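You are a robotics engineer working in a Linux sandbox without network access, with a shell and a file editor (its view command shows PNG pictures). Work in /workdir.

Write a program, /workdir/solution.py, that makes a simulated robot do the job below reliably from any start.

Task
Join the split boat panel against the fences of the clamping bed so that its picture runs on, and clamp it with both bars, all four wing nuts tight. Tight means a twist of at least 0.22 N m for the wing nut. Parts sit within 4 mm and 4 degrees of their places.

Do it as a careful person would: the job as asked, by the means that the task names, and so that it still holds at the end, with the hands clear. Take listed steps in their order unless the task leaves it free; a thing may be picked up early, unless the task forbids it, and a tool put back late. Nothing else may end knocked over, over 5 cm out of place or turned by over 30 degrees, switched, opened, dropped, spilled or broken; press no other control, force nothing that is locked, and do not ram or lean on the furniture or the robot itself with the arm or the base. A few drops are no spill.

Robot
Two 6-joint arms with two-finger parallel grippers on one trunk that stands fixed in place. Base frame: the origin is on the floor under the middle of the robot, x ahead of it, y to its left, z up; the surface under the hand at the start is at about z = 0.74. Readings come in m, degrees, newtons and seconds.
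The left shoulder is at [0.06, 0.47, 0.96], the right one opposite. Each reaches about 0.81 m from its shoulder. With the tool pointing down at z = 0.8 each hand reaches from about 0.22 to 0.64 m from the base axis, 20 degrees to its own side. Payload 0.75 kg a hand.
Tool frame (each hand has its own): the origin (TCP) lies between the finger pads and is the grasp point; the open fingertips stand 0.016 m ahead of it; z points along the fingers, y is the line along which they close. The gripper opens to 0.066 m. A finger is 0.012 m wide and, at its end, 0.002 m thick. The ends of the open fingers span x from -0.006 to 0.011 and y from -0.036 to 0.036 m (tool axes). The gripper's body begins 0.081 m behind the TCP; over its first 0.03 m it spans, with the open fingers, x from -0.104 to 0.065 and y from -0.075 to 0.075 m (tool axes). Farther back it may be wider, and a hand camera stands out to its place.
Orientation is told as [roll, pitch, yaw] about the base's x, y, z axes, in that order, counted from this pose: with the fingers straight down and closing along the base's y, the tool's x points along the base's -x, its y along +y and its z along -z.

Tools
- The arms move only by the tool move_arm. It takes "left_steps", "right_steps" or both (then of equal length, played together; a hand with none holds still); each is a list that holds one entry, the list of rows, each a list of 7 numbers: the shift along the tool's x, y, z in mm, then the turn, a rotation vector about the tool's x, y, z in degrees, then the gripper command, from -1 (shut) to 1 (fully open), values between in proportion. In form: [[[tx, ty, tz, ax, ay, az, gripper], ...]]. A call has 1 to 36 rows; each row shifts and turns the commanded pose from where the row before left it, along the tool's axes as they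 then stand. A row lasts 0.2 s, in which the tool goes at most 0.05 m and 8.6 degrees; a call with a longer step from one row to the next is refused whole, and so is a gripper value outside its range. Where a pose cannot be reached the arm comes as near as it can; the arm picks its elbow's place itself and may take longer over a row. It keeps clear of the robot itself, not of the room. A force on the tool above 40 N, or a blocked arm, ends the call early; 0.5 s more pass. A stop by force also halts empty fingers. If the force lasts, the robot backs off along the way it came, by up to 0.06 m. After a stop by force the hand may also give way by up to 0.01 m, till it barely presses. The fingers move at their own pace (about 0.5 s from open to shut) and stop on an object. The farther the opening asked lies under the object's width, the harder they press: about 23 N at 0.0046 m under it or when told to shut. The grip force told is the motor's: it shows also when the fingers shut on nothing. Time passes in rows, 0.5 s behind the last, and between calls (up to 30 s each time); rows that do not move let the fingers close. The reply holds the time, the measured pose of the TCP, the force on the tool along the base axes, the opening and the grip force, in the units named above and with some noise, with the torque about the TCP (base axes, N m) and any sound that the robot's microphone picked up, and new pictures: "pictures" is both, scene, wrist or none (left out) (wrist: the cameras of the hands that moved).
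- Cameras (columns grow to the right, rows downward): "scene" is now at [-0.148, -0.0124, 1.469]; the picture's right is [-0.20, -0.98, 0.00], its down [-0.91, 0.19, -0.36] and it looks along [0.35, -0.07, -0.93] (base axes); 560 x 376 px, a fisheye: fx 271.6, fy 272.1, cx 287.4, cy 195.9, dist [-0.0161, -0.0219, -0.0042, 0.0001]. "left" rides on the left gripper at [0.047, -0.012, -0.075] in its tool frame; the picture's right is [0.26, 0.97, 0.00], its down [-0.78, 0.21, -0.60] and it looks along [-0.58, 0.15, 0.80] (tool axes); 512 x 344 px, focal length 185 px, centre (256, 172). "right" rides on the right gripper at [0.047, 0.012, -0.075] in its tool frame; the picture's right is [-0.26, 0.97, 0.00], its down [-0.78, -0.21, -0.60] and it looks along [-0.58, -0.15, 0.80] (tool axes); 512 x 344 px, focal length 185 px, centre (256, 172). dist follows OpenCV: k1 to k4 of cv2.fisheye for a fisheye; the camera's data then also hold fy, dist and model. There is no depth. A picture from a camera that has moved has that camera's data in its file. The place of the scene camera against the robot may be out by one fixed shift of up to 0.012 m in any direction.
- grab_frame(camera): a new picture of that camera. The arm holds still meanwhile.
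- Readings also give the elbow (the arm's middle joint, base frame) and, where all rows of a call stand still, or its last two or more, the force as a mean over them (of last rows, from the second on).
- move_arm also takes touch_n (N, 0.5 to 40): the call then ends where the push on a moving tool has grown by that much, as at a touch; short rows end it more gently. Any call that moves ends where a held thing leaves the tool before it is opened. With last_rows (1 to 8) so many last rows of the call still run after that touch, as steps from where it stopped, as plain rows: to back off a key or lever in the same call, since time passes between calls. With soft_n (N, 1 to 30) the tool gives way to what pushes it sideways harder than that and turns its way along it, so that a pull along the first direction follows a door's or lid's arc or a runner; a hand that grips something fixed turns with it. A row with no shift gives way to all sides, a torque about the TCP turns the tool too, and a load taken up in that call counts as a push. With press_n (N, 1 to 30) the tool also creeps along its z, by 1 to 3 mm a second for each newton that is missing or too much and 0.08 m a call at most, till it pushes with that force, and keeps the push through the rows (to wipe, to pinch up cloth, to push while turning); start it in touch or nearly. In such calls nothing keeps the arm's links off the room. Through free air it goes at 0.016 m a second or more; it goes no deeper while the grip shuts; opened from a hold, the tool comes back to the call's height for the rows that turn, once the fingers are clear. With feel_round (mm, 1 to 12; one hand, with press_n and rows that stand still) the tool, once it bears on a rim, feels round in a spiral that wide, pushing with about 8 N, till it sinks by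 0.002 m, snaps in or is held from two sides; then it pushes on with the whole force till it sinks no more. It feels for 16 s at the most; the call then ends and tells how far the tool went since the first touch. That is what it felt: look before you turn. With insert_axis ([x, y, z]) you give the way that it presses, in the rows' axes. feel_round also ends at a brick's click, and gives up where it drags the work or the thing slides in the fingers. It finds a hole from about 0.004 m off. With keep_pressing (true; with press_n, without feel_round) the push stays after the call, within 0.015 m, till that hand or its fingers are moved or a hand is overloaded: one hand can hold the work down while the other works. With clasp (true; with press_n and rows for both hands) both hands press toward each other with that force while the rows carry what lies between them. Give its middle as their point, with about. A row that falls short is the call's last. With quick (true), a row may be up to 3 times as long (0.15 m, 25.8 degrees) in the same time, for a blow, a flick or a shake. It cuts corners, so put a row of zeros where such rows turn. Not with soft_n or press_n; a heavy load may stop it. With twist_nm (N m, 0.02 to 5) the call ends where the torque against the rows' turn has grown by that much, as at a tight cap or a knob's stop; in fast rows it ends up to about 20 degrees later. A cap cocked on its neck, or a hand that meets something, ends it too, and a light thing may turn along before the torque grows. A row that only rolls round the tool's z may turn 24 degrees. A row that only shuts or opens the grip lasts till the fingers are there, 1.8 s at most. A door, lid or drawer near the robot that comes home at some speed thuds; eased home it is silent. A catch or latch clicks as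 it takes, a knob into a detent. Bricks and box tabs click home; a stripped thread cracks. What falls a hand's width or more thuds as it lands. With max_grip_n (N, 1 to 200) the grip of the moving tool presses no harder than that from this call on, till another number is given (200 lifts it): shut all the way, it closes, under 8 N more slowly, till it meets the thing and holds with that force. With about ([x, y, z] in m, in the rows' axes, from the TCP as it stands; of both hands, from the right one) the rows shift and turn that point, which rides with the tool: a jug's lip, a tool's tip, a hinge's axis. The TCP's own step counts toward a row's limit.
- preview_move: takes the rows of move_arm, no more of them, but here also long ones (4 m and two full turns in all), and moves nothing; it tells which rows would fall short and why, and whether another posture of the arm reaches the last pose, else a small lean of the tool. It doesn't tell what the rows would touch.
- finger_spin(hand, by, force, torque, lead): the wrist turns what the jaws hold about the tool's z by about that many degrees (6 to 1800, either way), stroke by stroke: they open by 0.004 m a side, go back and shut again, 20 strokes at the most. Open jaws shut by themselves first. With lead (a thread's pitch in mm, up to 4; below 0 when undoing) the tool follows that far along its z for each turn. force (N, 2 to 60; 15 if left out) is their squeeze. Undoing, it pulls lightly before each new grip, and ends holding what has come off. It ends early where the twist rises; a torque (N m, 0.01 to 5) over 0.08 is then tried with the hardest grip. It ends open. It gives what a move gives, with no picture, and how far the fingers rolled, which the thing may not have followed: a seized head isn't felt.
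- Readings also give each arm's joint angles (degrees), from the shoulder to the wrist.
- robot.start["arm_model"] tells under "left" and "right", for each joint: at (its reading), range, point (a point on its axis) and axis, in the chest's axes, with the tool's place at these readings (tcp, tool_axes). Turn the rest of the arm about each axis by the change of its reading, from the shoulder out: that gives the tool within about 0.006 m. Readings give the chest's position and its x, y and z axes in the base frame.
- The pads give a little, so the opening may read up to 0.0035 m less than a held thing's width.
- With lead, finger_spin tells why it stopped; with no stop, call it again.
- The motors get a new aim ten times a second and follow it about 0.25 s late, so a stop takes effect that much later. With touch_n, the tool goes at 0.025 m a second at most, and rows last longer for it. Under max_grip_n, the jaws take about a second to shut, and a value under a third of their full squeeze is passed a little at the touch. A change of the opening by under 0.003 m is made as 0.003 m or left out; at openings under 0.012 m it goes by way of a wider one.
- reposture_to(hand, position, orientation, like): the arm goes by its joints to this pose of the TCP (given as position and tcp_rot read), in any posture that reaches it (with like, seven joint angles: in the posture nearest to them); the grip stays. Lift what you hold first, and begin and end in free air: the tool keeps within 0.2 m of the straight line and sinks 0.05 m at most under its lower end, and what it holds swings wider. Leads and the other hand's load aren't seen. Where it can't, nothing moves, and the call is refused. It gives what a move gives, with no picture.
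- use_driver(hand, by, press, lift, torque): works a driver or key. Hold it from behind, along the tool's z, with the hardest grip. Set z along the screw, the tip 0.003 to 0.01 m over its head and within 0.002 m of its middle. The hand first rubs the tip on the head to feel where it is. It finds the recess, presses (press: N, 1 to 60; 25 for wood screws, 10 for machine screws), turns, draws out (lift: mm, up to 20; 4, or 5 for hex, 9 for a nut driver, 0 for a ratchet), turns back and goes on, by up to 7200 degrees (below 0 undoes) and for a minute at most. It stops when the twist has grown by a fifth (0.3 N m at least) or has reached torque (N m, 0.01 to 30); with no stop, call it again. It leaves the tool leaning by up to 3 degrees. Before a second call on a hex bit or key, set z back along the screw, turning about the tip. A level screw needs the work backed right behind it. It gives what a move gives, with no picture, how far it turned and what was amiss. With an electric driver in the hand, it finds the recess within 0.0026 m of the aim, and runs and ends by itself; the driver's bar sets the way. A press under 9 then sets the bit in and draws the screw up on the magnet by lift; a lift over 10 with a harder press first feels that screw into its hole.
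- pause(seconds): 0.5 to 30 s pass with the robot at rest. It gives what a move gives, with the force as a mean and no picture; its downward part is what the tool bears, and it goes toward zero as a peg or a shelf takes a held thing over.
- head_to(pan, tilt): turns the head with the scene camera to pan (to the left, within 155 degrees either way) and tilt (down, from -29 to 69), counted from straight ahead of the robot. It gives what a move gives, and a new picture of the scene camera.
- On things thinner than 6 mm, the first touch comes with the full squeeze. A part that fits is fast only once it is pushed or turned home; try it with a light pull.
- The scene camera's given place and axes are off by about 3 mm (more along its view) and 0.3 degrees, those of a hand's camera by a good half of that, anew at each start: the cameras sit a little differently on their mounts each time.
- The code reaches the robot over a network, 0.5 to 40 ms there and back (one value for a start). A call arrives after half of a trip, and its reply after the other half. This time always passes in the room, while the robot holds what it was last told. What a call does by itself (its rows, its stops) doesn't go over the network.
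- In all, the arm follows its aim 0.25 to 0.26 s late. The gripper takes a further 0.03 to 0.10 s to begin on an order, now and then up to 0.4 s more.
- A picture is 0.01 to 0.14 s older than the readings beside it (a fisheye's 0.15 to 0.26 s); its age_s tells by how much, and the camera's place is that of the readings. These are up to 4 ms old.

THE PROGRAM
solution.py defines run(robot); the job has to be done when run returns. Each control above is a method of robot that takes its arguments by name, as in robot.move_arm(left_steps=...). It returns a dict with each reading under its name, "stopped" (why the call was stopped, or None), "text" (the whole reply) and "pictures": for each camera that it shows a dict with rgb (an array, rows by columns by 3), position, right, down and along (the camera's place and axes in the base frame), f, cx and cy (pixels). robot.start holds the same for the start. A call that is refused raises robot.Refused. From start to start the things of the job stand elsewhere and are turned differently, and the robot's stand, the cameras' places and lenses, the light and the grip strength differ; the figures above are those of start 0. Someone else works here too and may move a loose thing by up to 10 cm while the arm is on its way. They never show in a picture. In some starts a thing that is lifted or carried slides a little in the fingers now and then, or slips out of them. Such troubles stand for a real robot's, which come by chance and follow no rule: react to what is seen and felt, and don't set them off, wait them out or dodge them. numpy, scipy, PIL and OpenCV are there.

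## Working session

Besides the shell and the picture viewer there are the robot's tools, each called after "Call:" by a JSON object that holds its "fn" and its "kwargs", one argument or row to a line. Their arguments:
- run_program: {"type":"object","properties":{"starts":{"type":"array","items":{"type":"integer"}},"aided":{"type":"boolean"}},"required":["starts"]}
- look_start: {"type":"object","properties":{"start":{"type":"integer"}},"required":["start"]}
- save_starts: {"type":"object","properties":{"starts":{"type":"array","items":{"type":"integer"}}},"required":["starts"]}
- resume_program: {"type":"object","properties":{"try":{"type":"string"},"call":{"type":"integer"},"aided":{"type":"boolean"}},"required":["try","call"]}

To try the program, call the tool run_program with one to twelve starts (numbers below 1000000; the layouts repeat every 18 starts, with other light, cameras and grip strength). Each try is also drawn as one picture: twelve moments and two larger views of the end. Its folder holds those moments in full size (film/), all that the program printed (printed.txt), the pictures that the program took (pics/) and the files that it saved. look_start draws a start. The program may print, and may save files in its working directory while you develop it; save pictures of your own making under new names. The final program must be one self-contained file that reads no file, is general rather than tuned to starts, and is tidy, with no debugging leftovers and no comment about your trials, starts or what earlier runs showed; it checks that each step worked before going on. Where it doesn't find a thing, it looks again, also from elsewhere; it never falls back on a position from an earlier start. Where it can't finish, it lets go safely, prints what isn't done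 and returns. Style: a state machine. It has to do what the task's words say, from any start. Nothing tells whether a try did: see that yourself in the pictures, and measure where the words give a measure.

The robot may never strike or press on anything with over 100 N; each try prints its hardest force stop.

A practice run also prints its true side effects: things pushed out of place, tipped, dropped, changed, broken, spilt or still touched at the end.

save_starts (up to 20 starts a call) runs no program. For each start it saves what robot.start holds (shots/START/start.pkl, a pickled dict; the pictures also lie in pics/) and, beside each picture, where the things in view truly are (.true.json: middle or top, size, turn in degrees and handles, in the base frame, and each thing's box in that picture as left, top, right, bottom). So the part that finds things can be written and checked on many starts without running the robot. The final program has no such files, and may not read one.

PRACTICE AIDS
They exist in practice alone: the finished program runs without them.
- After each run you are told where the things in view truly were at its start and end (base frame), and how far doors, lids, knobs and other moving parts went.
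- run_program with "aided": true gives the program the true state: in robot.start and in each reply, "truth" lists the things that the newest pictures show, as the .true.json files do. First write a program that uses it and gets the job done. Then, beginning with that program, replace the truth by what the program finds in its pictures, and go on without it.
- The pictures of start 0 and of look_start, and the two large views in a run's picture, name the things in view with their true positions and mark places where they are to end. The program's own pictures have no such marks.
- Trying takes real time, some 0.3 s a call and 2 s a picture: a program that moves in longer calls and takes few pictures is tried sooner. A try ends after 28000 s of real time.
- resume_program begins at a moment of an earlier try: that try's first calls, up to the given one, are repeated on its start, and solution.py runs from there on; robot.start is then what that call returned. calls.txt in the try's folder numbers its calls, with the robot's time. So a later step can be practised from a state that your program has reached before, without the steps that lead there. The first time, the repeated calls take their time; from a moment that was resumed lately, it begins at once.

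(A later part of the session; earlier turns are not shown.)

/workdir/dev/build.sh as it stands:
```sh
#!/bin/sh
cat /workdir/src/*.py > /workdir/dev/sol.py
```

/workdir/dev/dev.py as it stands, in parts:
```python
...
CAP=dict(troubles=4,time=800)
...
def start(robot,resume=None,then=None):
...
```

```bash
cd /workdir; cat src/40_arm.py src/50_cell.py
```

```text
# ---------------------------------------------------------------------------------------- arms

DOWN = turn(1, np.pi)
SLACK = np.array([0.12, 1.05, 0.3, 0.1, 0.12, 0.08]) * DEG     # half of each joint's dead band
OFFSET_DOUBT = np.array([1.2, 0.7, 0.7, 2.5, 2.5, 3.0]) * DEG
MOUNT_DOUBT = np.r_[[2 * MM] * 3, [0.15 * DEG] * 3]
FULL_OPENING = 0.066
PAD = np.array([4, 0, 11]) * MM      # where the fingers grip, in the tool's frame


class Trouble(Exception):
    """A step did not go as planned."""


def aim(point, azimuth, lean, roll=0.0):
    """The tool at a point, its fingers leaning from straight down toward an azimuth."""
    return level(*point, azimuth) @ turn(1, np.pi - lean) @ turn(2, roll)


class Linkage:
    """The kinematics of one arm, taken from the robot's own description."""

    def __init__(self, start, side):
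        model = start['arm_model'][side]
        points, axes, at = np.array(model['point']), np.array(model['axis']), np.array(model['at']) * DEG
        used = [0, 1, 3, 4, 5, 6]
        self.low, self.high = np.array(model['range'])[used].T * DEG
        self.low[2], self.low[4] = 22 * DEG, 9 * DEG
        self.sense = np.sign(axes[0, 2])
        self.shoulder = points[1] + start['chest position']
        upper = points[3] - points[1]
        self.upper, self.fore = np.linalg.norm(upper), np.linalg.norm(points[5] - points[3])
        self.hand = np.linalg.norm(model['tcp'] - points[5])
        self.crank = np.arctan2(upper @ np.cross(axes[1], Z), upper[2]) - at[1]

    def elbow(self, q):
        upper = level(*self.shoulder, self.sense * q[0]) @ turn(1, q[1] + self.crank)
        return upper @ shift(z=self.upper) @ turn(1, q[2] - self.crank)

    def forward(self, q):
        wrist = self.elbow(q) @ shift(z=self.fore) @ turn(2, self.sense * q[3]) @ turn(1, q[4])
        return wrist @ turn(2, self.sense * q[5]) @ shift(z=self.hand)

    def backward(self, pose):
        """The joint angles of a pose or of a table of poses, elbow up; NaN out of reach."""
        wrist = pose[..., :3, 3] - pose[..., :3, 2] * self.hand - self.shoulder
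        cosine = (np.sum(wrist ** 2, -1) - self.upper ** 2 - self.fore ** 2) / (2 * self.upper * self.fore)
        bend, azimuth = np.arccos(np.where(np.abs(cosine) < 1, cosine, np.nan)), heading(wrist)
        slope = np.arctan2(np.hypot(wrist[..., 0], wrist[..., 1]), wrist[..., 2]) \
            - np.arctan2(self.fore * np.sin(bend), self.upper + self.fore * cosine)
        rest = turn(1, -slope - bend) @ turn(2, -azimuth) @ pose
        return np.stack([self.sense * azimuth, slope - self.crank, bend + self.crank,
                         self.sense * heading(rest[..., 2]), np.arccos(np.clip(rest[..., 2, 2], -1, 1)),
                         self.sense * np.arctan2(rest[..., 2, 1], -rest[..., 2, 0])], -1)


class Arm:
    """One arm.  Poses are true ones: the readings mended by the calibration."""

    def __init__(self, robot, side):
        self.robot, self.side = robot, side
        self.linkage = Linkage(robot.start, side)
        self.base, self.offsets, self.mount = np.eye(4), np.zeros(6), np.zeros(6)
        self.take(robot.start)
        self.camera = inverse(self.read) @ View(robot.start['pictures'][side]).pose
        self.opening, self.load, self.tint = FULL_OPENING, None, np.zeros(3)
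        self.restart()

    def take(self, reply):
        side = self.side
        self.read = shift(*reply[side + '_position'])
        self.read[:3, :3] = Rotation.from_euler('xyz', reply[side + '_tcp_rot'], degrees=True).as_matrix()
        self.read = self.read @ DOWN
        self.q = np.array(reply[side + '_joint angles'])[[0, 1, 3, 4, 5, 6]] * DEG
        self.width, self.squeeze = reply[side + '_width'], reply[side + '_finger_force']
        self.force, self.moment = (np.array(reply[side + name]) for name in ('_contact_force', '_moment'))
        exact = self.linkage.backward(self.read)
        if np.abs(exact - self.q).max() < 1 * DEG:
            self.q = exact

    def restart(self):
        """The command begins anew from where the arm is."""
        self.command, self.slack, self.bias = self.q.copy(), np.zeros(6), np.zeros(6)

    def mend(self, q, offsets):
        return self.linkage.forward(q + offsets) @ inverse(self.linkage.forward(q))

    @property
    def pose(self):
        return self.base @ self.mend(self.q, self.offsets) @ self.read

    @property
    def shoulder(self):
        return carry(self.base, self.linkage.shoulder)

    def reach(self, pose):
        """The joint readings at which the tool has a pose, and how far they keep inside their ranges."""
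        q = wrap(self.linkage.backward(inverse(self.base) @ pose) - self.offsets)
        spare = np.minimum(q - self.linkage.low, self.linkage.high - q) * (1, 2, 1, 1, 1, 1)
        return q, np.nan_to_num(spare.min(-1), nan=-1)

    def joints(self, pose, margin=3 * DEG):
        q, spare = self.reach(pose)
        return q if spare > margin else None

    def strain(self, poses):
        """How awkward each pose is for the arm; infinite where it is out of reach."""
        q, spare = self.reach(poses)
        cost = (lean_of(poses) / (45 * DEG)) ** 2 + 0.3 * (q[..., 3] / (60 * DEG)) ** 2 + 0.1 * (q[..., 5] / np.pi) ** 2
        cost += (np.maximum(55 * DEG - q[..., 2], 0) / (25 * DEG)) ** 2 + np.maximum(1 - spare / (15 * DEG), 0) ** 2
        return np.where(spare > 5 * DEG, cost, np.inf)

    def tool(self, q):
        return self.base @ self.linkage.forward(q + self.offsets)

    def eye(self, pose):
        """The hand camera's pose when the tool has that one."""
        return pose @ self.camera @ to_pose(self.mount)

    def parts(self, q, opening=None):
        """The arm's far end as a list of (model, pose)."""
        tool, half = self.tool(q), (self.width if opening is None else opening) / 2
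        return [*((model, tool @ shift(y=side * half)) for side, model in FINGERS.items()),
                (PALM, tool), (FOREARM, self.base @ self.linkage.elbow(q + self.offsets))]

    def room(self, q, obstacles, opening=None, load=None):
        """The clearance of the arm and of a load, (model, pose in the tool), at those joint angles."""
        parts = self.parts(q, opening) + ([(load[0], self.tool(q) @ load[1])] if load else [])
        return clearance(np.concatenate([carry(pose, model.skin) for model, pose in parts]), obstacles)

    def line(self, goal, start=None, step=10 * MM):
        """Joint angles along the straight way to a pose."""
        start = self.pose if start is None else start
        distance, angle = apart(start, goal)
        count = int(max(distance / step, angle / (5 * DEG))) + 1
        way = []
        for part in np.arange(1, count + 1) / count:
            pose = blend(start, goal, part)
            pose[:3, 3] = start[:3, 3] + (goal[:3, 3] - start[:3, 3]) * part
            way.append(self.joints(pose, margin=0.0))
        if any(q is None for q in way) or np.abs(np.diff(way, axis=0)).max(initial=0) > 45 * DEG:
            raise Trouble(f'the {self.side} arm cannot go that way')
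        return way

    def pace(self, way, speed, spin):
        """Spread a way of joint angles over rows."""
        way = [self.q, *way]
        fine = [self.q]
        for a, b in zip(way, way[1:]):
            count = int(np.abs(b - a).max() / (2 * DEG)) + 1
            fine += [a + (b - a) * part for part in np.arange(1, count + 1) / count]
        poses = [self.linkage.forward(q) for q in fine]
        rows = np.cumsum([0] + [np.max(np.divide(apart(a, b), (speed, spin))) + 1e-9
                                for a, b in zip(poses, poses[1:])])
        times = np.linspace(0, rows[-1], int(rows[-1]) + 2)[1:]
        return np.transpose([np.interp(times, rows, column) for column in np.transpose(fine)])

    def play(self, way, speed=40 * MM, spin=8 * DEG, rest=0, touching=False, **options):
        """Follow a way of joint angles, taking up each joint's dead band where it turns round."""
        began, expected, commands = self.q, self.q, [self.command]
        for q in self.pace(way, speed, spin):
            moves = np.abs(q - expected) > 0.03 * DEG
            self.slack = np.where(moves, np.sign(q - expected) * SLACK, self.slack)
            expected = np.where(moves, q, expected)
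            commands.append(np.where(moves, q + self.bias + self.slack, commands[-1]))
        reply = self.send(commands + commands[-1:] * rest, **options)
        if not touching and not reply['stopped']:
            lead = self.command - self.q
            moved = np.abs(self.q - began) > np.minimum(SLACK, 0.3 * DEG)
            self.bias = np.where(moved, lead - self.slack, np.clip(self.bias, lead - SLACK, lead + SLACK))
        return reply

    def send(self, commands, **options):
        """Play commanded joint angles as rows."""
        grip = float(np.clip(2 * self.opening / FULL_OPENING - 1, -1, 1))
        rows, poses = [], [self.linkage.forward(q) for q in commands]
        for a, b in zip(poses, poses[1:]):
            step = to_six(inverse(a) @ b)
            turning = np.linalg.norm(step[3:]) / (8.5 * DEG)
            if np.linalg.norm(step[:5]) < 1e-6:
                step[:5], turning = 0, abs(step[5]) / (23.5 * DEG)
            count = int(max(np.linalg.norm(step[:3]) / 0.049, turning)) + 1
            for k in range(count):
                part = to_pose(np.r_[0, 0, 0, step[3:] * k / count])[:3, :3].T @ step[:3]
                rows.append([*(part / count / MM).tolist(), *(step[3:] / count / DEG).tolist(), grip])
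        for first in range(0, len(rows), 36):
            reply = self.robot.move_arm(**{self.side + '_steps': [rows[first:first + 36]]}, **options)
            self.take(reply)
            if reply['stopped']:
                self.restart()
                return reply
        self.command = commands[-1]
        return reply

    def slide(self, goal, speed=20 * MM, **options):
        """Go straight to a pose."""
        reply = self.play(self.line(goal), speed, **options)
        if reply['stopped']:
            raise Trouble(f'the {self.side} arm was stopped: {reply["stopped"]}')

    def settle(self, goal, within=1.5 * MM, tries=3):
        """Creep up to a pose until the readings agree with it."""
        for _ in range(tries):
            distance, angle = apart(self.pose, goal)
            if distance < within and angle < 1 * DEG:
                return
            self.slide(goal, 12 * MM, rest=1)
        if apart(self.pose, goal)[0] > 7 * MM:
            raise Trouble(f'the {self.side} hand is held up')

    def haul(self, goal):
        """Drag what the fingers hold toward a pose, the command running ahead as far as it must; then ease off."""
        way = self.line(goal, step=15 * MM)
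        for q in way + way[-1:] * 4:
            if apart(self.pose, goal)[0] > 5 * MM:
                if self.send(np.linspace(self.command, self.command + q - self.q, 4))['stopped']:
                    break
        self.send(np.linspace(self.command, self.q + self.bias, 5))
        self.slack = np.zeros(6)

    def finely(self, goal, point):
        """Joint angles that put a point of the tool where a pose has it, by wrist and shoulder alone."""
        free = np.eye(6)[[1, 3, 4, 5]]

        def error(change):
            tool = self.tool(self.q + change @ free)
            return np.r_[carry(tool, point) - carry(goal, point), 0.1 * to_six(tool @ inverse(goal))[5]]

        guess = free @ (self.reach(goal)[0] - self.q)
        return self.q + least_squares(error, np.nan_to_num(guess), method='lm').x @ free

    def take_aim(self, goal, point, within=0.2 * MM, tries=4):
        """Turn the wrist so that lowering the shoulder will bring a point of the tool to its place."""
        for _ in range(tries):
            q = self.finely(goal, point)
            if np.abs(q - self.q)[3:].max() < within / self.linkage.hand:
                return
            self.play([np.r_[self.q[:3], q[3:]]], 4 * MM, rest=1)

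    def dip(self, point, height, speed=3 * MM, touching=True):
        """Bring a point of the tool toward a height by the shoulder alone; the height that it gets to."""
        here = carry(self.pose, point)
        q = self.q + np.eye(6)[1] * (here[2] - height) / np.linalg.norm((here - self.shoulder)[:2])
        self.play([q], speed, rest=1, touching=touching)
        return carry(self.pose, point)[2]

    def roll(self, angle, pace=23 * DEG, rest=0, **options):
        """Turn the hand about its fingers by the last joint alone; above 0 is clockwise from above."""
        parts = np.r_[np.linspace(0, 1, 2 + int(abs(angle) / pace)), np.ones(rest)]
        return self.send(self.command + np.outer(parts, np.eye(6)[5]) * self.linkage.sense * angle, **options)

    @property
    def rolled(self):
        return self.linkage.sense * self.q[5]

    @property
    def twist(self):
        """The torque against a clockwise roll."""
        return -self.moment @ self.read[:3, 2]

    def grip(self, opening, rest=1, **options):
        self.opening = opening
        return self.send([self.command] * (1 + rest), **options)

    def look(self, in_the_way):
        """A picture of the hand's camera, with the fingers and these other parts masked."""
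        view = View(self.robot.grab_frame(camera=self.side)['pictures'][self.side])
        view.read, view.q = view.pose, self.q
        view.pose = self.base @ self.camera_pose(view, self.offsets, self.mount)
        covered = np.zeros(view.free.shape, np.uint8)
        for model, pose in self.parts(self.q)[:2] + in_the_way:
            for solid in model.solids:
                corners = carry(inverse(view.pose) @ pose, solid.corners)
                if corners[:, 2].min() > 5 * MM:
                    outline = np.clip(view.pixels(corners), -9999, 9999).astype(np.int32)
                    cv2.fillConvexPoly(covered, cv2.convexHull(outline), 1)
        view.free = cv2.dilate(covered, np.ones((7, 7), np.uint8)) == 0
        return view

    def camera_pose(self, view, offsets, mount):
        return self.mend(view.q, offsets) @ view.read @ to_pose(mount)


# ----------------------------------------------------------------------------- moving and seeing

TABLE_HEIGHT = 0.74
LEVERS = np.array([3, 3, 2, 1.2, 1.2, 0.6])     # how much each joint moves the hand


@dataclass(eq=False)
class Thing:
    """A loose part."""
    name: str
    model: Model
    pose: np.ndarray = None     # where it was last seen or put
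    known: bool = False         # it is believed to be there still
    close: bool = False         # that has been seen from close by
    grip: np.ndarray = None     # its pose in the tool's frame, while it is held
    checks: int = 0             # how often it has been measured at its place
    twist: float = 0.0          # the torque to which a nut has been turned


class Cell:
    """The two arms and what is known of the bench: moves that keep clear, looks and calibration."""

    def __init__(self, robot, things):
        self.robot = robot
        self.arms = [Arm(robot, 'left'), Arm(robot, 'right')]
        self.things = things
        self.set_base(shift(-0.6, 0, -TABLE_HEIGHT - BOARD_DROP * MM))

    def set_base(self, pose):
        self.base = pose
        for arm in self.arms:
            arm.base = pose

    @property
    def bed_distance(self):
        """How far ahead of the robot the bed stands."""
        return inverse(self.base)[0, 3]

    def other(self, arm):
        return self.arms[arm is self.arms[0]]

    def nearest_arm(self, point):
        return min(self.arms, key=lambda arm: np.linalg.norm(arm.shoulder - point))

    def placed(self, *but):
        """The bench and the things whose places are known, as (model, pose)."""
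        for arm in self.arms:
            if arm.load:
                arm.load.pose = arm.pose @ arm.load.grip
        return [(BENCH, ORIGIN)] + [(thing.model, thing.pose) for thing in self.things
                                    if thing.known and thing not in but]

    def obstacles(self, arm, *but):
        other = self.other(arm)
        return self.placed(arm.load, *but) + [(SURROUNDS, ORIGIN)] + other.parts(other.q)

    def route(self, arm, goal):
        """A clear way to joint angles, as a list of joint angles; None if none is found."""
        obstacles, load = self.obstacles(arm), arm.load and (arm.load.model, arm.load.grip)

        def rise(q):
            way, room = [q], arm.room(q, obstacles, load=load)
            while room < 24 * MM and len(way) < 7:
                higher = arm.joints(shift(z=10 * MM) @ arm.tool(way[-1]), 0.0)
                if higher is None or (more := arm.room(higher, obstacles, load=load)) < room - 1 * MM:
                    break
                way, room = [*way, higher], more
            return way, (arm.tool(way[-1]), room)

        def clear(a, b):
            for q in np.linspace(a, b, 2 + int(np.abs((b - a) * LEVERS).max() / (5 * DEG))):
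                needed = min(room - 2 * MM + 0.15 * apart(arm.tool(q), end)[0] for end, room in ends)
                if arm.room(q, obstacles, load=load) < min(needed, 20 * MM):
                    return False
            return True

        def raised(q, angle):
            return np.minimum(q + np.array([0, -1, 0.3, 0, 0.4, 0]) * angle * DEG, arm.linkage.high - 2 * DEG)

        (up, down), ends = zip(rise(arm.q), rise(goal))
        for first, second in ((0, 0), (8, 8), (16, 16), (25, 25), (0, 16), (16, 0), (40, 40)):
            way = [up[-1], raised(up[-1], first), raised(down[-1], second), down[-1]]
            if all(clear(a, b) for a, b in zip(way, way[1:])):
                return up[1:] + way[1:3] + down[::-1]
        return None

    def travel(self, arm, goal, rest=1):
        arm.base = self.base
        way = None if goal is None else self.route(arm, goal)
        if way is None:
            raise Trouble(f'no clear way for the {arm.side} arm')
        if arm.play(way, rest=rest)['stopped'] or apart(arm.pose, arm.tool(goal))[0] > 30 * MM:
            raise Trouble(f'the {arm.side} arm was held up on its way')

    def park(self, arm):
        goal = arm.linkage.backward(aim(arm.linkage.shoulder + (0.3, 0, 0.05), 0, 0))
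        if np.abs(goal - arm.q)[:5].max() > 5 * DEG:
            self.travel(arm, np.r_[goal[:5], np.clip(arm.q[5], -2, 2)])

    def call_on(self, arm):
        """Make room for an arm."""
        self.park(self.other(arm))
        return arm

    def viewpoints(self, arm, point, distances, leans=(0, 15, 30, 45, 60), row=70):
        """Joint angles from which the hand camera sees a point over the fingertips."""
        ray = unit(arm.camera[:3, :3] @ (0, (row - 172) / 185, 1))
        outward = heading(point - arm.shoulder)
        found = []
        for distance, lean, roll in itertools.product(distances, leans, range(-180, 180, 30)):
            for azimuth in (0, -50, 50) if lean else (0,):
                pose = aim(point, outward + azimuth * DEG, lean * DEG, (roll + azimuth) * DEG)
                found.append(arm.joints(pose @ shift(*(-ray * distance - arm.camera[:3, 3])), 6 * DEG))
        return [q for q in found if q is not None]

    def look_at(self, arm, point, distance, unlike=(), wary=False):
        """A picture of a point from well above, and from another side than in the views `unlike`."""
        def cost(q):
            way = unit(arm.eye(arm.tool(q))[:3, 3] - point)
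            alike = max((way @ unit(view.pose[:3, 3] - point) for view in unlike), default=0)
            return 3 * (1 - way[2]) + 15 * max(alike - 0.85, 0) + 0.25 * np.abs((q - arm.q) * LEVERS).max()

        obstacles = self.obstacles(arm) + [(UNSEEN, ORIGIN)] * wary
        for farther in (1, 1.4, 2):
            for q in sorted(self.viewpoints(arm, point, [distance * farther]), key=cost):
                if arm.room(q, obstacles) > 20 * MM and self.route(arm, q):
                    self.travel(arm, q, rest=2)
                    return self.look(arm)
        raise Trouble(f'the {arm.side} camera has no place to look from')

    def look(self, arm):
        """A picture, with its light and colour cast judged from the bench."""
        other = self.other(arm)
        view = arm.look(other.parts(other.q))
        pixels = np.stack(np.meshgrid(np.arange(4, 512, 8.0), np.arange(4, 344, 8.0)), -1)
        _, colours, which = cast(self.placed(), view.pose[:3, 3], view.rays(pixels))
        bare = (which == 0) & view.shows(pixels).ravel()
        if bare.sum() > 60:
            arm.tint = np.median(tone(view.sample(pixels, 2.0)).reshape(-1, 3)[bare] - tone(colours[bare]), 0)
        view.tint = arm.tint
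        return view

    def find_bench(self):
        """The bench's rough place, from the scene camera."""
        for arm in self.arms:
            self.park(arm)
        for pan, tilt in ((0, 45), (25, 55), (-25, 35)):
            view = View(self.robot.head_to(pan=pan, tilt=tilt)['pictures']['scene'])
            chart = Chart([view], shift(0.55, 0, TABLE_HEIGHT + 30 * MM), (0.4, 0.6), 5 * MM)
            score, pose = chart.correlate(BENCH, (0.14, 0.17), np.arange(-30, 31, 3) * DEG)
            if score > 0.36:
                self.set_base(shift(z=18 * MM) @ inverse(pose))
                return
        raise Trouble('the clamping bed is not to be seen')

    def calibrate(self, count=9):
        """Find the bench's place and the errors of the arms' readings from pictures, and return these."""
        sightings = []
        for arm in self.arms:
            self.call_on(arm)
            obstacles = self.obstacles(arm) + [(UNSEEN, ORIGIN)]
            free = np.array([q for q in self.viewpoints(arm, np.zeros(3), (0.25, 0.33))
                             if unit(arm.eye(arm.tool(q))[:3, 3])[2] > 0.68 and arm.room(q, obstacles) > 28 * MM])
            chosen = [min(free, key=lambda q: arm.eye(arm.tool(q))[2, 2])]
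            while len(chosen) < count:
                spread = np.linalg.norm((free[:, None] - chosen) * LEVERS, axis=2).min(1)
                chosen.append(free[spread.argmax()])
            for q in chosen[:1] + sorted(chosen[1:], key=lambda q: q[5]):
                self.travel(arm, q, rest=2)
                view = self.look(arm)
                fit = fit_pose([view], BENCH, ORIGIN, belief(30, 5), scales=(7, 5, 3, 2, 1, 1))
                if fit.share > 0.35:
                    sightings.append((arm, view, inverse(view.pose) @ fit.pose, fit.information))
                    self.adjust(sightings)
            if sum(seen_by is arm for seen_by, *_ in sightings) < count / 2:
                raise Trouble(f'the {arm.side} camera does not make out the bed')
        for arm, view, *_ in sightings:
            view.pose = self.base @ arm.camera_pose(view, arm.offsets, arm.mount)
        return [view for _, view, *_ in sightings]

    def adjust(self, sightings):
        """The least-squares calibration."""
        floor = np.diag(np.r_[[0.2 * MM] * 3, [0.04 * DEG] * 3] ** 2)
        weights = [np.linalg.inv(np.linalg.cholesky(np.linalg.inv(information + np.eye(6)) + floor))
                   for *_, information in sightings]
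        doubt = np.r_[OFFSET_DOUBT, MOUNT_DOUBT, OFFSET_DOUBT, MOUNT_DOUBT, 0.03, 0.03, 0.005, 0.008, 0.008, 0.1]
        known = np.r_[np.ravel([(arm.offsets, arm.mount) for arm in self.arms]), to_six(inverse(self.base))]
        prior = np.r_[np.zeros(24), known[24:26], TABLE_HEIGHT + BOARD_DROP * MM, 0, 0, known[29]]

        def misfits(values):
            values = prior + values * doubt
            errors = []
            for (arm, view, seen, _), weight in zip(sightings, weights):
                offsets, mount = values[:24].reshape(2, 2, 6)[self.arms.index(arm)]
                expected = inverse(arm.camera_pose(view, offsets, mount)) @ to_pose(values[24:])
                errors.append(weight @ to_six(inverse(seen) @ expected))
            return np.array(errors)

        def robust(values):
            errors = misfits(values)
            return np.r_[(errors / (1 + np.mean(errors ** 2, 1, keepdims=True) / 4) ** 0.25).ravel(), values]

        best = least_squares(robust, (known - prior) / doubt, method='lm', ftol=1e-4).x
        values = prior + best * doubt
        for arm, (offsets, mount) in zip(self.arms, values[:24].reshape(2, 2, 6)):
            arm.offsets, arm.mount = offsets, mount
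        self.set_base(inverse(to_pose(values[24:])))
```

```bash
cd /workdir; cat src/55_keep.py src/60_plan.py src/65_hands.py
```

```text
# ------------------------------------------------------------------------ keeping track of things

SURVEY = np.array([(-150, 170, 10), (0, 250, 10), (60, 400, 10), (-90, 400, 10)]) * MM
LEAST_WORTH = {NUT: 1.0, BAR: 0.62}


def upright_bar(pose):
    """Of a bar's two like poses, the one with its y or z axis up."""
    return pose if pose[2, 1] + pose[2, 2] > 0 else pose @ turn(0, np.pi)


def middle_of(thing):
    return carry(thing.pose, NUT_MIDDLE if thing.model is NUT else np.zeros(3))


class Lookout(Cell):
    """Finds the loose things and measures where they are."""

    def identify(self, views, things):
        """Look for things anywhere in these pictures.  A doubtful find is only noted as a place to look at."""
        def accept(thing, fit):
            least = LEAST_WORTH.get(thing.model, 0.55)
            if fit and fit.worth > least - 0.3:
                thing.pose, thing.known = upright_bar(fit.pose) if thing.model is BAR else fit.pose, fit.worth > least

        for thing in things:
            if not thing.known and thing.model is not NUT:
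                fits = fit_long(views, thing.model, self.placed(), (0, 90) if thing.model is BAR else (0,))
                accept(thing, max(fits, key=lambda fit: fit.worth, default=None))
        nuts = [thing for thing in things if thing.model is NUT and not thing.known]
        for spot in nut_spots(views, self.placed())[:12] if nuts else ():
            fit = fit_nut(views, spot, self.placed())
            if fit and all(np.linalg.norm(carry(fit.pose, NUT_MIDDLE) - middle_of(other)) > 16 * MM
                           for other in self.things if other.known and other.model is NUT):
                accept(nuts[0], fit)
            nuts = [nut for nut in nuts if not nut.known]
            if not nuts:
                break

    def survey(self, things, views=(), offset=np.zeros(3)):
        """Look over the whole work place for things."""
        views = list(views)
        for arm, side in zip(self.arms, (1, -1)):
            self.call_on(arm)
            for point in SURVEY:
                views.append(self.look_at(arm, (point + offset) * (1, side, 1), 0.24, views[-1:], wary=True))
        self.identify(views, things)

    def inspect(self, thing, distance, count=2, wary=False):
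        """Look for a thing around its last place, from several sides."""
        point = middle_of(thing)
        point[2] = from_above(self.placed(thing), point)[0] + 10 * MM
        arm, views = self.call_on(self.nearest_arm(point)), []
        for _ in range(count):
            views.append(self.look_at(arm, point, distance, views, wary))
        thing.known = False
        self.identify(views, [thing])
        thing.close = thing.known and not wary

    def search(self, thing):
        """Find a thing again: first around where it was last, then everywhere."""
        for offset in np.array([(0, 0, 0), (70, -90, 0), (-60, 70, 0)]) * MM:
            if thing.pose is not None:
                self.inspect(thing, 0.24, 3, wary=True)
            if not thing.known:
                self.survey([thing], offset=offset)
            if thing.known:
                return
        raise Trouble(f'the {thing.name} is not to be seen')

    def track(self, thing, views, millimetres=(5, 5, 1.5), degrees=(2, 1, 3)):
        """Measure a thing that should lie near its known place; the doubts are along its level axes."""
        level_axes = level(*thing.pose[:3, 3], heading(thing.pose[:3, 0]))
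        prior = belief(millimetres, degrees, inverse(level_axes) @ thing.pose)
        scales = (3, 2, 1, 1) if max(millimetres) > 3 else (2, 1, 1)
        fit = fit_pose(views, thing.model, thing.pose, prior, self.placed(thing), scales)
        thing.known = fit.share > (0.5 if thing.model is NUT else 0.34) and fit.count > 15
        if not thing.known:
            raise Trouble(f'the {thing.name} is not where it was')
        thing.pose = fit.pose

    def check(self, things, millimetres, degrees):
        """Look at things that have been put on the bed, and measure where they are."""
        point = np.mean([thing.pose[:3, 3] for thing in things], 0)
        arm = min(self.arms, key=lambda arm: np.linalg.norm(arm.pose[:3, 3] - point))
        view = self.register(arm, self.look_at(self.call_on(arm), point, 0.2))
        for thing in things:
            self.track(thing, [view], millimetres, degrees)
            thing.close = True

    def register(self, arm, view):
        """Trim an arm's calibration, till it next travels, so that the bed is where a picture shows it."""
        about_eye = inverse(view.pose)
        prior = np.linalg.inv(sum(np.linalg.inv(part) for part in (belief(1.5, 0.1), belief(1, 0.4, about_eye))))
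        fit = fit_pose([view], BENCH, ORIGIN, prior, self.placed()[1:])
        if fit.count > 25:
            arm.base, view.pose = inverse(fit.pose) @ arm.base, inverse(fit.pose) @ view.pose
            self.base = blend(self.base, shift(*(arm.base @ inverse(self.base))[:2, 3]) @ self.base, 0.3)
        return view

    def follow_bench(self, motion):
        """Note that the work board has slid; what lies beside it on the table has stayed behind."""
        back = inverse(level(*motion[:2, 3], 0, heading(motion[:3, 0])))
        self.set_base(back @ self.base)
        for thing in self.things:
            if thing.pose is not None and BOARD.gap(middle_of(thing) * (1, 1, 0)) > 0:
                thing.pose = back @ thing.pose

    def check_bench(self):
        """See where the bench stands now."""
        view = self.look_at(self.call_on(self.nearest_arm(np.zeros(3))), np.zeros(3), 0.25)
        fit = fit_pose([view], BENCH, ORIGIN, belief((20, 20, 1), (0.3, 0.3, 4)), self.placed()[1:], (7, 5, 3, 2, 1, 1))
        if fit.share < 0.35:
            raise Trouble('the bed is not where it should be')
        self.follow_bench(fit.pose)

    def measure_grip(self, arm, helped=False):
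        """See how the load sits between the fingers; the other hand's camera may help."""
        thing = arm.load
        views = [self.register(each, self.look(each)) for each in [arm] + [self.other(arm)] * helped]
        doubts = (4, 1, 4), (1.5, 8, 6 if thing.model is NUT else 1.5)
        fits, least = [], 0.45 if thing.model is NUT else 0.22
        for angle, along in ((0, 0), (15, 0), (-15, 0), (0, 12), (0, -12), (30, 0), (-30, 0)):
            grip = shift(*PAD + along * MM * X) @ turn(1, angle * DEG) @ shift(*-PAD) @ thing.grip
            fits.append(fit_pose(views, thing.model, arm.pose @ grip, belief(*doubts, shift(*-PAD) @ grip),
                                 self.placed(thing), (4, 3, 2, 1, 1)))
            if fits[-1].share > least + 0.25:
                break
        best = max(fits, key=lambda fit: fit.share)
        if best.share < least:
            raise Trouble(f'the {thing.name} is not in the fingers as it should be')
        thing.grip = inverse(arm.pose) @ best.pose


# ------------------------------------------------------------------------------------ planning

APPROACH = 50 * MM       # how far back along the fingers the hand comes in from
HOVER = 30 * MM          # how far over its place a load is measured


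@dataclass
class Hold:
    """A way to hold a thing: the tool's pose in its frame.  Only a firm hold takes it to its place."""
    pose: np.ndarray
    width: float
    cost: float
    firm: bool


@dataclass
class Transfer:
    """One pick and place.  The thing is let go at `release`; on a relay it comes to lie at `rest`."""
    arm: Arm
    hold: Hold
    release: np.ndarray
    rest: np.ndarray


@functools.cache
def holds_of(model):
    def about(place, width, most, cost=0.0, firm=True):
        return [Hold(place @ turn(1, np.pi - lean * DEG) @ turn(2, flip) @ shift(*-PAD), width, cost, firm)
                for lean in range(-most, most + 1, 10) for flip in (0, np.pi)]

    if model is NUT:
        by_boss = about(ORIGIN, 18.6 * MM, 60)
        for hold in by_boss:
            hold.pose[2, 3] += 2.8 * MM - carry(hold.pose, FINGERS[1].corners)[:, 2].min()
        by_wing_tips = about(level(0, 0, 18 * MM, np.pi / 2), 42 * MM, 140, firm=False)
        by_faces = [about(shift(z=5.5 * MM) @ turn(0, side), 11 * MM, 40, 0.5, False) for side in (-np.pi / 2, np.pi / 2)]
        return sum(by_faces, by_boss + by_wing_tips)
    holds = []
    for roll in (0, np.pi / 2) if model is BAR else (0,):
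        x, y, z = carry(turn(0, roll), model.corners).T
        ends = [x.min(), x.max()]
        left, right = ([side(y[x * end > 0]) for end in ends] for side in (np.max, np.min))
        middles = np.add(left, right) / 2
        for along in np.array([0, -15, 15, -30, 30, -45, 45]) * MM:
            place = level(along, np.interp(along, ends, middles), z.max() - 8 * MM, np.diff(middles)[0] / np.ptp(x))
            holds += about(turn(0, -roll) @ place, np.interp(along, ends, np.subtract(left, right)), 60,
                           (along / (30 * MM)) ** 2, firm=not roll)
    return holds


def relays(thing, others):
    """Free flat places for a thing to wait at: (release pose, resting pose, cost)."""
    model = thing.model
    if model is NUT:
        xs, ys, step = (-150, -80, 0), (-330, -260, -195, -60, 0, 60, 195, 260, 330), 30
        half, rim, ways = np.array([24, 24]) * MM, 10 * MM, [(tilt, 0) for tilt in (0, -12, 12, -24, 24)] + [(90, 90)]
    else:
        xs, ys, step = (-150, -110, -70, -35, 0), (-300, -240, *range(-200, 201, 25), 240, 300), 15
        half, rim, ways = model.high[:2], 9 * MM, [(0, 0)]
        if model is BAR and abs(thing.pose[2, 2]) < 0.7:
            ways += [(36, 0), (144, 0)]
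    x, y, yaw = every(xs, ys, range(0, 360, step))
    places = level(x * MM, y * MM, 0, yaw * DEG)
    chart = Chart([], ORIGIN, SEARCHED, 3 * MM)
    relief = from_above(others, chart.spots)[0]

    def heights(reach):
        grid = every(*(np.linspace(-r, r, 2 + int(r / (2 * MM))) for r in reach)).T
        cells = (places[:, None, :2, 3] + grid @ places[:, :2, :2].transpose(0, 2, 1) + SEARCHED) / chart.cell
        return relief[tuple(np.moveaxis(cells.round().astype(int), -1, 0))]

    tops = heights(half + rim).max(1)
    free = (heights(np.minimum(half * 0.6, 14 * MM)).min(1) > tops - 1.5 * MM) & (tops > -1 * MM) & (tops < 45 * MM)
    overhang = np.mean(heights(half) < tops[:, None] - 1.5 * MM, 1)
    found = []
    for place, top, loose in zip(places[free], tops[free], overhang[free]):
        cost = np.linalg.norm(place[:2, 3] - thing.pose[:2, 3]) + 10 * top + 2 * loose
        for tilts in np.array(ways) * DEG:
            poses = [place @ shift(z=top - carry(stance, model.corners)[:, 2].min()) @ stance for stance in turn(0, tilts)]
            found.append((*poses, cost + 4 * np.sin(tilts[0] - tilts[1]) ** 2))
    return found


class Planner(Lookout):
    """Chooses arms, holds and relays that bring a thing to its place."""

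    def play_room(self, arm, thing, pose, hold):
        """How much wider than a thing the fingers can open around it; 0 if the hand has no room there."""
        obstacles = self.placed(thing) + [(SURROUNDS, ORIGIN), (thing.model, pose)]
        tool = pose @ hold.pose
        way = [arm.joints(tool @ shift(z=-back)) for back in (0, APPROACH / 3, APPROACH)]
        if arm.joints(shift(z=HOVER) @ tool) is None or any(q is None for q in way):
            return 0
        for extra in np.array([20, 13, 7]) * MM:
            opening = min(hold.width + extra, FULL_OPENING)
            if all(arm.room(q, obstacles, opening) > 1.5 * MM for q in way) and \
                    clearance(carry(tool, PALM.skin), obstacles) > 6 * MM:
                return extra
        return 0

    def strains(self, thing, poses):
        """How awkward each hold is for each arm, with a thing at each of these poses."""
        tools = np.array([hold.pose for hold in holds_of(thing.model)])
        table = np.zeros((2, len(poses), len(tools)), np.float32)
        for first in range(0, len(poses), 40):
            part = np.array(poses[first:first + 40])[:, None]
            tool = part @ tools
            bottom, hand_bottom = ((pose[..., 2, :3] @ model.corners.T).min(-1) + pose[..., 2, 3]
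                                   for pose, model in ((part, thing.model), (tool, PALM)))
            possible = (hand_bottom > bottom + 4 * MM) & (tool[..., 2, 2] < -np.cos(62 * DEG))
            for arm, rows in zip(self.arms, table[:, first:first + 40]):
                sight = tool[possible][:, 2, :3] @ unit(arm.camera[:3, 3] - PAD)
                rows[:], rows[possible] = np.inf, arm.strain(tool[possible]) + 0.8 * (1 - sight)
        return table

    def plan(self, thing, goals):
        """The cost and the transfers of the easiest way to one of the goals.

        A goal is a list of poses through which the thing is led in one hold, and a cost.
        """
        holds = holds_of(thing.model)
        releases, rests, costs = zip(*((way[0], None, cost) for way, cost in goals), *relays(thing, self.placed(thing)))
        starts = (thing.pose, *rests[len(goals):])
        put = self.strains(thing, releases)
        worst = np.max([self.strains(thing, poses) for poses in zip(*(way for way, _ in goals))], 0)
        put[:, :len(goals)] += np.where([hold.firm for hold in holds], 0.5 * worst, np.inf)
        put += np.float32(costs)[:, None]
        get = self.strains(thing, starts) + np.float32([4 + hold.cost for hold in holds])

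        @functools.cache
        def clear(taking, a, k, h):
            table, poses = (get, starts) if taking else (put, releases)
            extra = self.play_room(self.arms[a], thing, poses[k], holds[h])
            table[a, k, h] += np.inf if not extra else 0.7 * (taking and extra < 10 * MM)
            return extra > 0

        for a, h in np.argwhere(np.isfinite(get[:, 0])):
            clear(True, a, 0, h)
        for _ in range(600):
            ahead = np.where(np.arange(len(releases)) < len(goals), 0, np.inf).astype(np.float32)
            for _ in range(4):
                onward = put + ahead[:, None]
                totals = get + onward.min(1)[:, None]
                ahead[len(goals):] = totals.min((0, 2))[1:]
            if not np.isfinite(totals[:, 0].min()):
                break
            steps, start = [], 0
            while len(steps) < 4:
                a, h = np.unravel_index(totals[:, start].argmin(), totals[:, start].shape)
                k = onward[a, :, h].argmin()
                if not clear(True, a, start, h) & clear(False, a, k, h):
                    break
                steps.append(Transfer(self.arms[a], holds[h], releases[k], rests[k]))
                if k < len(goals):
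                    return totals[:, 0].min(), steps
                start = k - len(goals) + 1
        return np.inf, []


# ------------------------------------------------------------------------------------ handling

class Hands(Planner):
    """Takes, carries, sets down and pushes things."""

    def grasp(self, arm, thing, hold):
        self.call_on(arm)
        for _ in range(3):
            expected, extra = thing.pose, self.play_room(arm, thing, thing.pose, hold)
            if not extra:
                raise Trouble(f'there is no room to take the {thing.name} that way')
            arm.opening = min(hold.width + extra, FULL_OPENING)
            self.travel(arm, arm.joints(thing.pose @ hold.pose @ shift(z=-APPROACH)), rest=2)
            self.track(thing, [self.look(arm)])
            if apart(expected, thing.pose)[0] < 8 * MM:
                break
        tool = thing.pose @ hold.pose
        arm.settle(tool @ shift(z=-18 * MM), 3 * MM)
        arm.settle(tool, tries=2)
        miss = (inverse(arm.pose) @ tool)[:3, 3]
        arm.grip(0)
        if abs(arm.width + 1.5 * MM - hold.width) > 4 * MM:
            thing.known = False
            arm.grip(min(hold.width + extra, FULL_OPENING))
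            raise Trouble(f'the fingers did not close on the {thing.name} as they should')
        thing.grip = shift(miss[0], 0, miss[2]) @ inverse(hold.pose)

    def take(self, arm, thing, hold):
        self.grasp(arm, thing, hold)
        arm.load = thing
        arm.slide(shift(z=HOVER) @ arm.pose, 12 * MM)

    def bring(self, arm, pose):
        """Carry the load to a pose in the air, and see how it sits in the hand there."""
        self.travel(arm, arm.joints(pose @ inverse(arm.load.grip), 1 * DEG), rest=2)
        self.measure_grip(arm)

    def set_down(self, arm, release, rest, snug=None):
        """Land the load at a pose, slide it on by `snug` and let go; it should then lie at `rest`."""
        tool = release @ inverse(arm.load.grip)
        arm.settle(shift(z=12 * MM) @ tool, 2.5 * MM)
        arm.settle(shift(z=3 * MM) @ tool, tries=2)
        arm.slide(shift(z=-4 * MM) @ tool, 3 * MM, rest=1, touching=True)
        if snug is not None:
            arm.slide(shift(*snug + (arm.pose - tool)[2, 3] * Z) @ tool, 3 * MM, rest=1, touching=True)
        miss = (arm.pose @ arm.load.grip)[:2, 3] - release[:2, 3]
        self.let_go(arm, shift(*miss) @ rest)

    def put_aside(self, arm):
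        """Set the load down at a free place, or else straight below, and open the fingers."""
        thing, others = arm.load, self.placed(arm.load)
        hold, places = Hold(inverse(thing.grip), arm.width + 1.5 * MM, 0, False), relays(thing, others)
        costs = arm.strain(np.array([release for release, *_ in places]) @ hold.pose) + [cost for *_, cost in places]
        for k in np.argsort(costs)[:min(40, np.isfinite(costs).sum())]:
            release, rest, _ = places[k]
            if self.play_room(arm, thing, release, hold):
                self.travel(arm, arm.joints(shift(z=HOVER) @ release @ hold.pose))
                self.set_down(arm, release, rest)
                break
        else:
            points = carry(thing.pose, thing.model.skin)
            drop = shift(z=np.max(from_above(others, points)[0] - points[:, 2]))
            arm.slide(drop @ arm.pose, 8 * MM, touching=True)
            self.let_go(arm, drop @ thing.pose)
        thing.known = False

    def let_go(self, arm, rest, extra=8 * MM):
        thing, arm.load = arm.load, None
        thing.pose, thing.close = rest, False
        arm.grip(min(arm.width + 1.5 * MM + extra, FULL_OPENING))
        self.withdraw(arm)

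    def withdraw(self, arm):
        """Draw the fingers back the way they point."""
        arm.slide(arm.pose @ shift(z=-35 * MM), 15 * MM)

    def pushers(self, thing, point, way, distance):
        """Arms and poses in which the shut fingertips touch a point on a thing's side, the easiest first."""
        tips = np.concatenate([finger.skin for finger in FINGERS.values()])
        obstacles, found = self.placed(thing) + [(SURROUNDS, ORIGIN)], []
        for azimuth, lean, roll in every(range(-90, 91, 30), (0, 15, 30, 45), range(-180, 180, 45)).T * DEG:
            tool = aim(np.zeros(3), heading(way) + azimuth, lean, roll)
            points = carry(tool, tips)
            points[:, 2] -= (lowest := points[:, 2].min())
            front = max(points[points[:, 2] < 14 * MM], key=lambda spot: spot @ way)
            tool = shift(*point - (front[0], front[1], lowest + 3 * MM)) @ tool
            for arm in self.arms:
                strain = max(arm.strain(shift(*way * along) @ tool) for along in (-8 * MM, distance + 8 * MM))
                travel = np.abs((arm.reach(tool)[0] - arm.q) * LEVERS).max()
                if np.isfinite(strain):
                    found.append((strain + 0.4 * travel + 0.2 * abs(azimuth), arm, tool))
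        for _, arm, tool in sorted(found, key=lambda option: option[0]):
            start = shift(*-way * 6 * MM) @ tool
            way_in = [arm.joints(pose) for pose in (shift(z=HOVER) @ start, start, shift(*way * distance) @ tool)]
            if all(q is not None and arm.room(q, obstacles, 0) > 4 * MM for q in way_in):
                yield arm, tool

    def push(self, thing, point, way, distance, beyond):
        """Push a point on a thing's side by a distance, to a stop, aiming a little beyond it."""
        arm, tool = next(self.pushers(thing, carry(thing.pose, point), way, distance), (None, None))
        if arm is None:
            raise Trouble(f'neither arm can push the {thing.name}')
        self.call_on(arm).opening = 0
        start, end = shift(*-way * 6 * MM) @ tool, shift(*way * distance) @ tool
        self.travel(arm, arm.joints(shift(z=HOVER) @ start), rest=1)
        arm.settle(shift(z=15 * MM) @ start, 3 * MM)
        arm.settle(start, 2 * MM, 2)
        for more in (0, 2.5 * MM):
            arm.slide(shift(*way * (beyond + more)) @ end, 5 * MM, rest=1, touching=True)
            if (arm.pose[:3, 3] - end[:3, 3]) @ way > 0:
                break
        arm.slide(shift(*-way * 6 * MM) @ end, 10 * MM)
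        arm.slide(shift(*-way * 6 * MM + HOVER * Z) @ end)
        thing.pose = shift(*way * distance) @ thing.pose
        return arm
```

```bash
cd /workdir; sh dev/build.sh; cat > solution.py <<'EOF'
import sys; sys.path.insert(0,'/workdir/dev')
import dev
from dev import *
def then(job):
    job.bed_distance=job.hands.bed_distance
    for p in job.pieces: p.checks=4
    job.run(job.choose)
def run(robot):
    dev.CAP.update(troubles=3,time=900)
    dev.start(robot,resume=('021_start41',339),then=then)
EOF
ls runs/021_start41 | head -30; cat dev/rec.py
```

```text
c274.ck
c280.ck
c296.ck
c300.ck
c315.ck
c319.ck
c335.ck
c339.ck
c359.ck
c363.ck
c390.ck
c394.ck
c408.ck
c412.ck
calls.txt
film
film.png
log.pkl
out.txt
pics
printed.txt
solution.py
"dev-only: records everything that passes between the program and the robot"
import pickle, cv2, numpy as np, sys, contextlib, traceback, time
class Rec:
    def __init__(s,robot):
        s._r=robot; s.start=robot.start; s.Refused=robot.Refused; s.log=[]; s.tag=''; s.n=0; s.t=0; s.truth={}
    def __getattr__(s,name):
        f=getattr(s._r,name)
        def g(**kw):
            r=f(**kw); s.n+=1; s.log.append((s.n,name,kw,{k:v for k,v in r.items() if k not in('pictures','text')}))
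            if r.get('truth') and r.get('pictures'):
                t=r['truth']; t=t['things'] if isinstance(t,dict) else t
                for n in {x['name'] for x in t}: s.truth[n]=[x for x in t if x['name']==n]
            odd=[l for l in r.get('text','').split('\n') if l and not l.startswith(('left','right','chest','head p','time_s','pictures','taken'))]
            if odd or r.get('stopped'): print('   #',s.n,r.get('stopped'),odd)
            if 'time_s' in r: s.t=r['time_s']
            return r
        return g
@contextlib.contextmanager
def recorded(robot):
    r=Rec(robot); r.extra={}; old=sys.stdout; sys.stdout=open('out.txt','w',buffering=1); t=time.time()
    try: yield r
    except Exception: traceback.print_exc(file=sys.stdout)
    finally:
        print('real',round(time.time()-t),'cpu',round(time.process_time()))
        sys.stdout=old; pickle.dump((None,r.log,r.extra),open('log.pkl','wb'))
def things(rep,name):
    t=rep['truth']; t=t['things'] if isinstance(t,dict) else t
    return [x for x in t if x['name']==name]
def precal(c,run):
    "dev shortcut: reuse the calibration of an earlier run of the same start"
    k=pickle.load(open('/workdir/runs/%s/log.pkl'%run,'rb'))[2]; c.set_base(k['base'])
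    for a,(o,m) in zip(c.arms,k['arms']): a.offsets,a.mount=o,m
import copyreg, io
class _P(pickle.Pickler):
    def persistent_id(s,o):
        import sol
        if isinstance(o,Rec): return 'robot'
        for k,m in models().items():
            if o is m: return k
def models():
    import sol
    return dict(NUT=sol.NUT,BAR=sol.BAR,BENCH=sol.BENCH,SURROUNDS=sol.SURROUNDS,**{n:m for n,(m,_) in sol.PIECES.items()})
class _U(pickle.Unpickler):
    def persistent_load(s,k): return s.robot if k=='robot' else models()[k]
def save(o,robot,name):
    with open(name+'.ck','wb') as f: _P(f).dump(o)
def load(robot,path):
    with open(path,'rb') as f: u=_U(f); u.robot=robot; return u.load()
```

Call:
{"fn": "resume_program", "kwargs": {
  "try": "021_start41",
  "call": 339,
  "aided": true
}}

```text
start 41: the program ran to its end; ended at 705 s after 92 calls; force stops 1, the hardest at 40 N; side effects: clamp nut3 is still touched; picture: runs/028_start41/film.png
truly, at the start (base frame, m): sun piece middle [0.528, -0.433, 0.762], turned -90.0 degrees; red sail piece middle [0.528, 0.066, 0.762], turned -90.0 degrees; white sail piece middle [0.528, -0.35, 0.762], turned -90.0 degrees; sprig piece middle [0.528, 0.152, 0.762], turned -90.0 degrees; clamping bar middle [0.368, 0.015, 0.762], turned -90.0 degrees; clamping bar middle [0.368, -0.305, 0.762], turned -90.0 degrees; wing nut middle [0.592, 0.239, 0.761], turned -5.0 degrees; wing nut middle [0.393, 0.198, 0.761], turned 128.0 degrees; wing nut middle [0.44, -0.506, 0.761], turned -177.0 degrees; clamping bed middle [0.523, -0.145, 0.786], turned -90.0 degrees; clamp work board middle [0.493, -0.145, 0.749], turned -90.0 degrees; blue work t-shirt middle [0.532, 0.402, 0.784], its own corners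 (two of the hem, then the upper outer ends) [[0.626, 0.41, 0.744], [0.522, 0.383, 0.742], [0.613, 0.531, 0.752], [0.601, 0.343, 0.741]], the middle of its top edge [0.422, 0.434, 0.744], 12% lying open
truly, at the end (base frame, m): sun piece middle [0.512, -0.106, 0.796], turned -89.0 degrees; red sail piece middle [0.513, -0.143, 0.793], turned -89.0 degrees; white sail piece middle [0.514, -0.186, 0.79], turned -89.0 degrees; sprig piece middle [0.515, -0.225, 0.787], turned -89.0 degrees; clamping bar middle [0.459, -0.168, 0.811], turned 91.0 degrees; clamping bar middle [0.569, -0.167, 0.811], turned 91.0 degrees; wing nut middle [0.365, -0.17, 0.764], turned 3.0 degrees; wing nut middle [0.457, -0.056, 0.846], turned -71.0 degrees; wing nut middle [0.461, -0.285, 0.832], turned -13.0 degrees; clamping bed middle [0.514, -0.167, 0.796], turned -89.0 degrees; clamp work board middle [0.486, -0.171, 0.749], turned -89.0 degrees; blue work t-shirt middle [0.532, 0.402, 0.784], its own corners (two of the hem, then the upper outer ends) [[0.626, 0.41, 0.744], [0.522, 0.383, 0.742], [0.613, 0.531, 0.752], [0.601, 0.343, 0.741]], the middle of its top edge [0.422, 0.434, 0.744], 12% lying open; clamp leaflet middle [0.774, -0.136, 0.873], turned -90.0 degrees; folded work t-shirt middle [0.513, 0.746, 0.769], turned -89.0 degrees; folded work t-shirt middle [0.53, 0.751, 0.749], turned -91.0 degrees
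```

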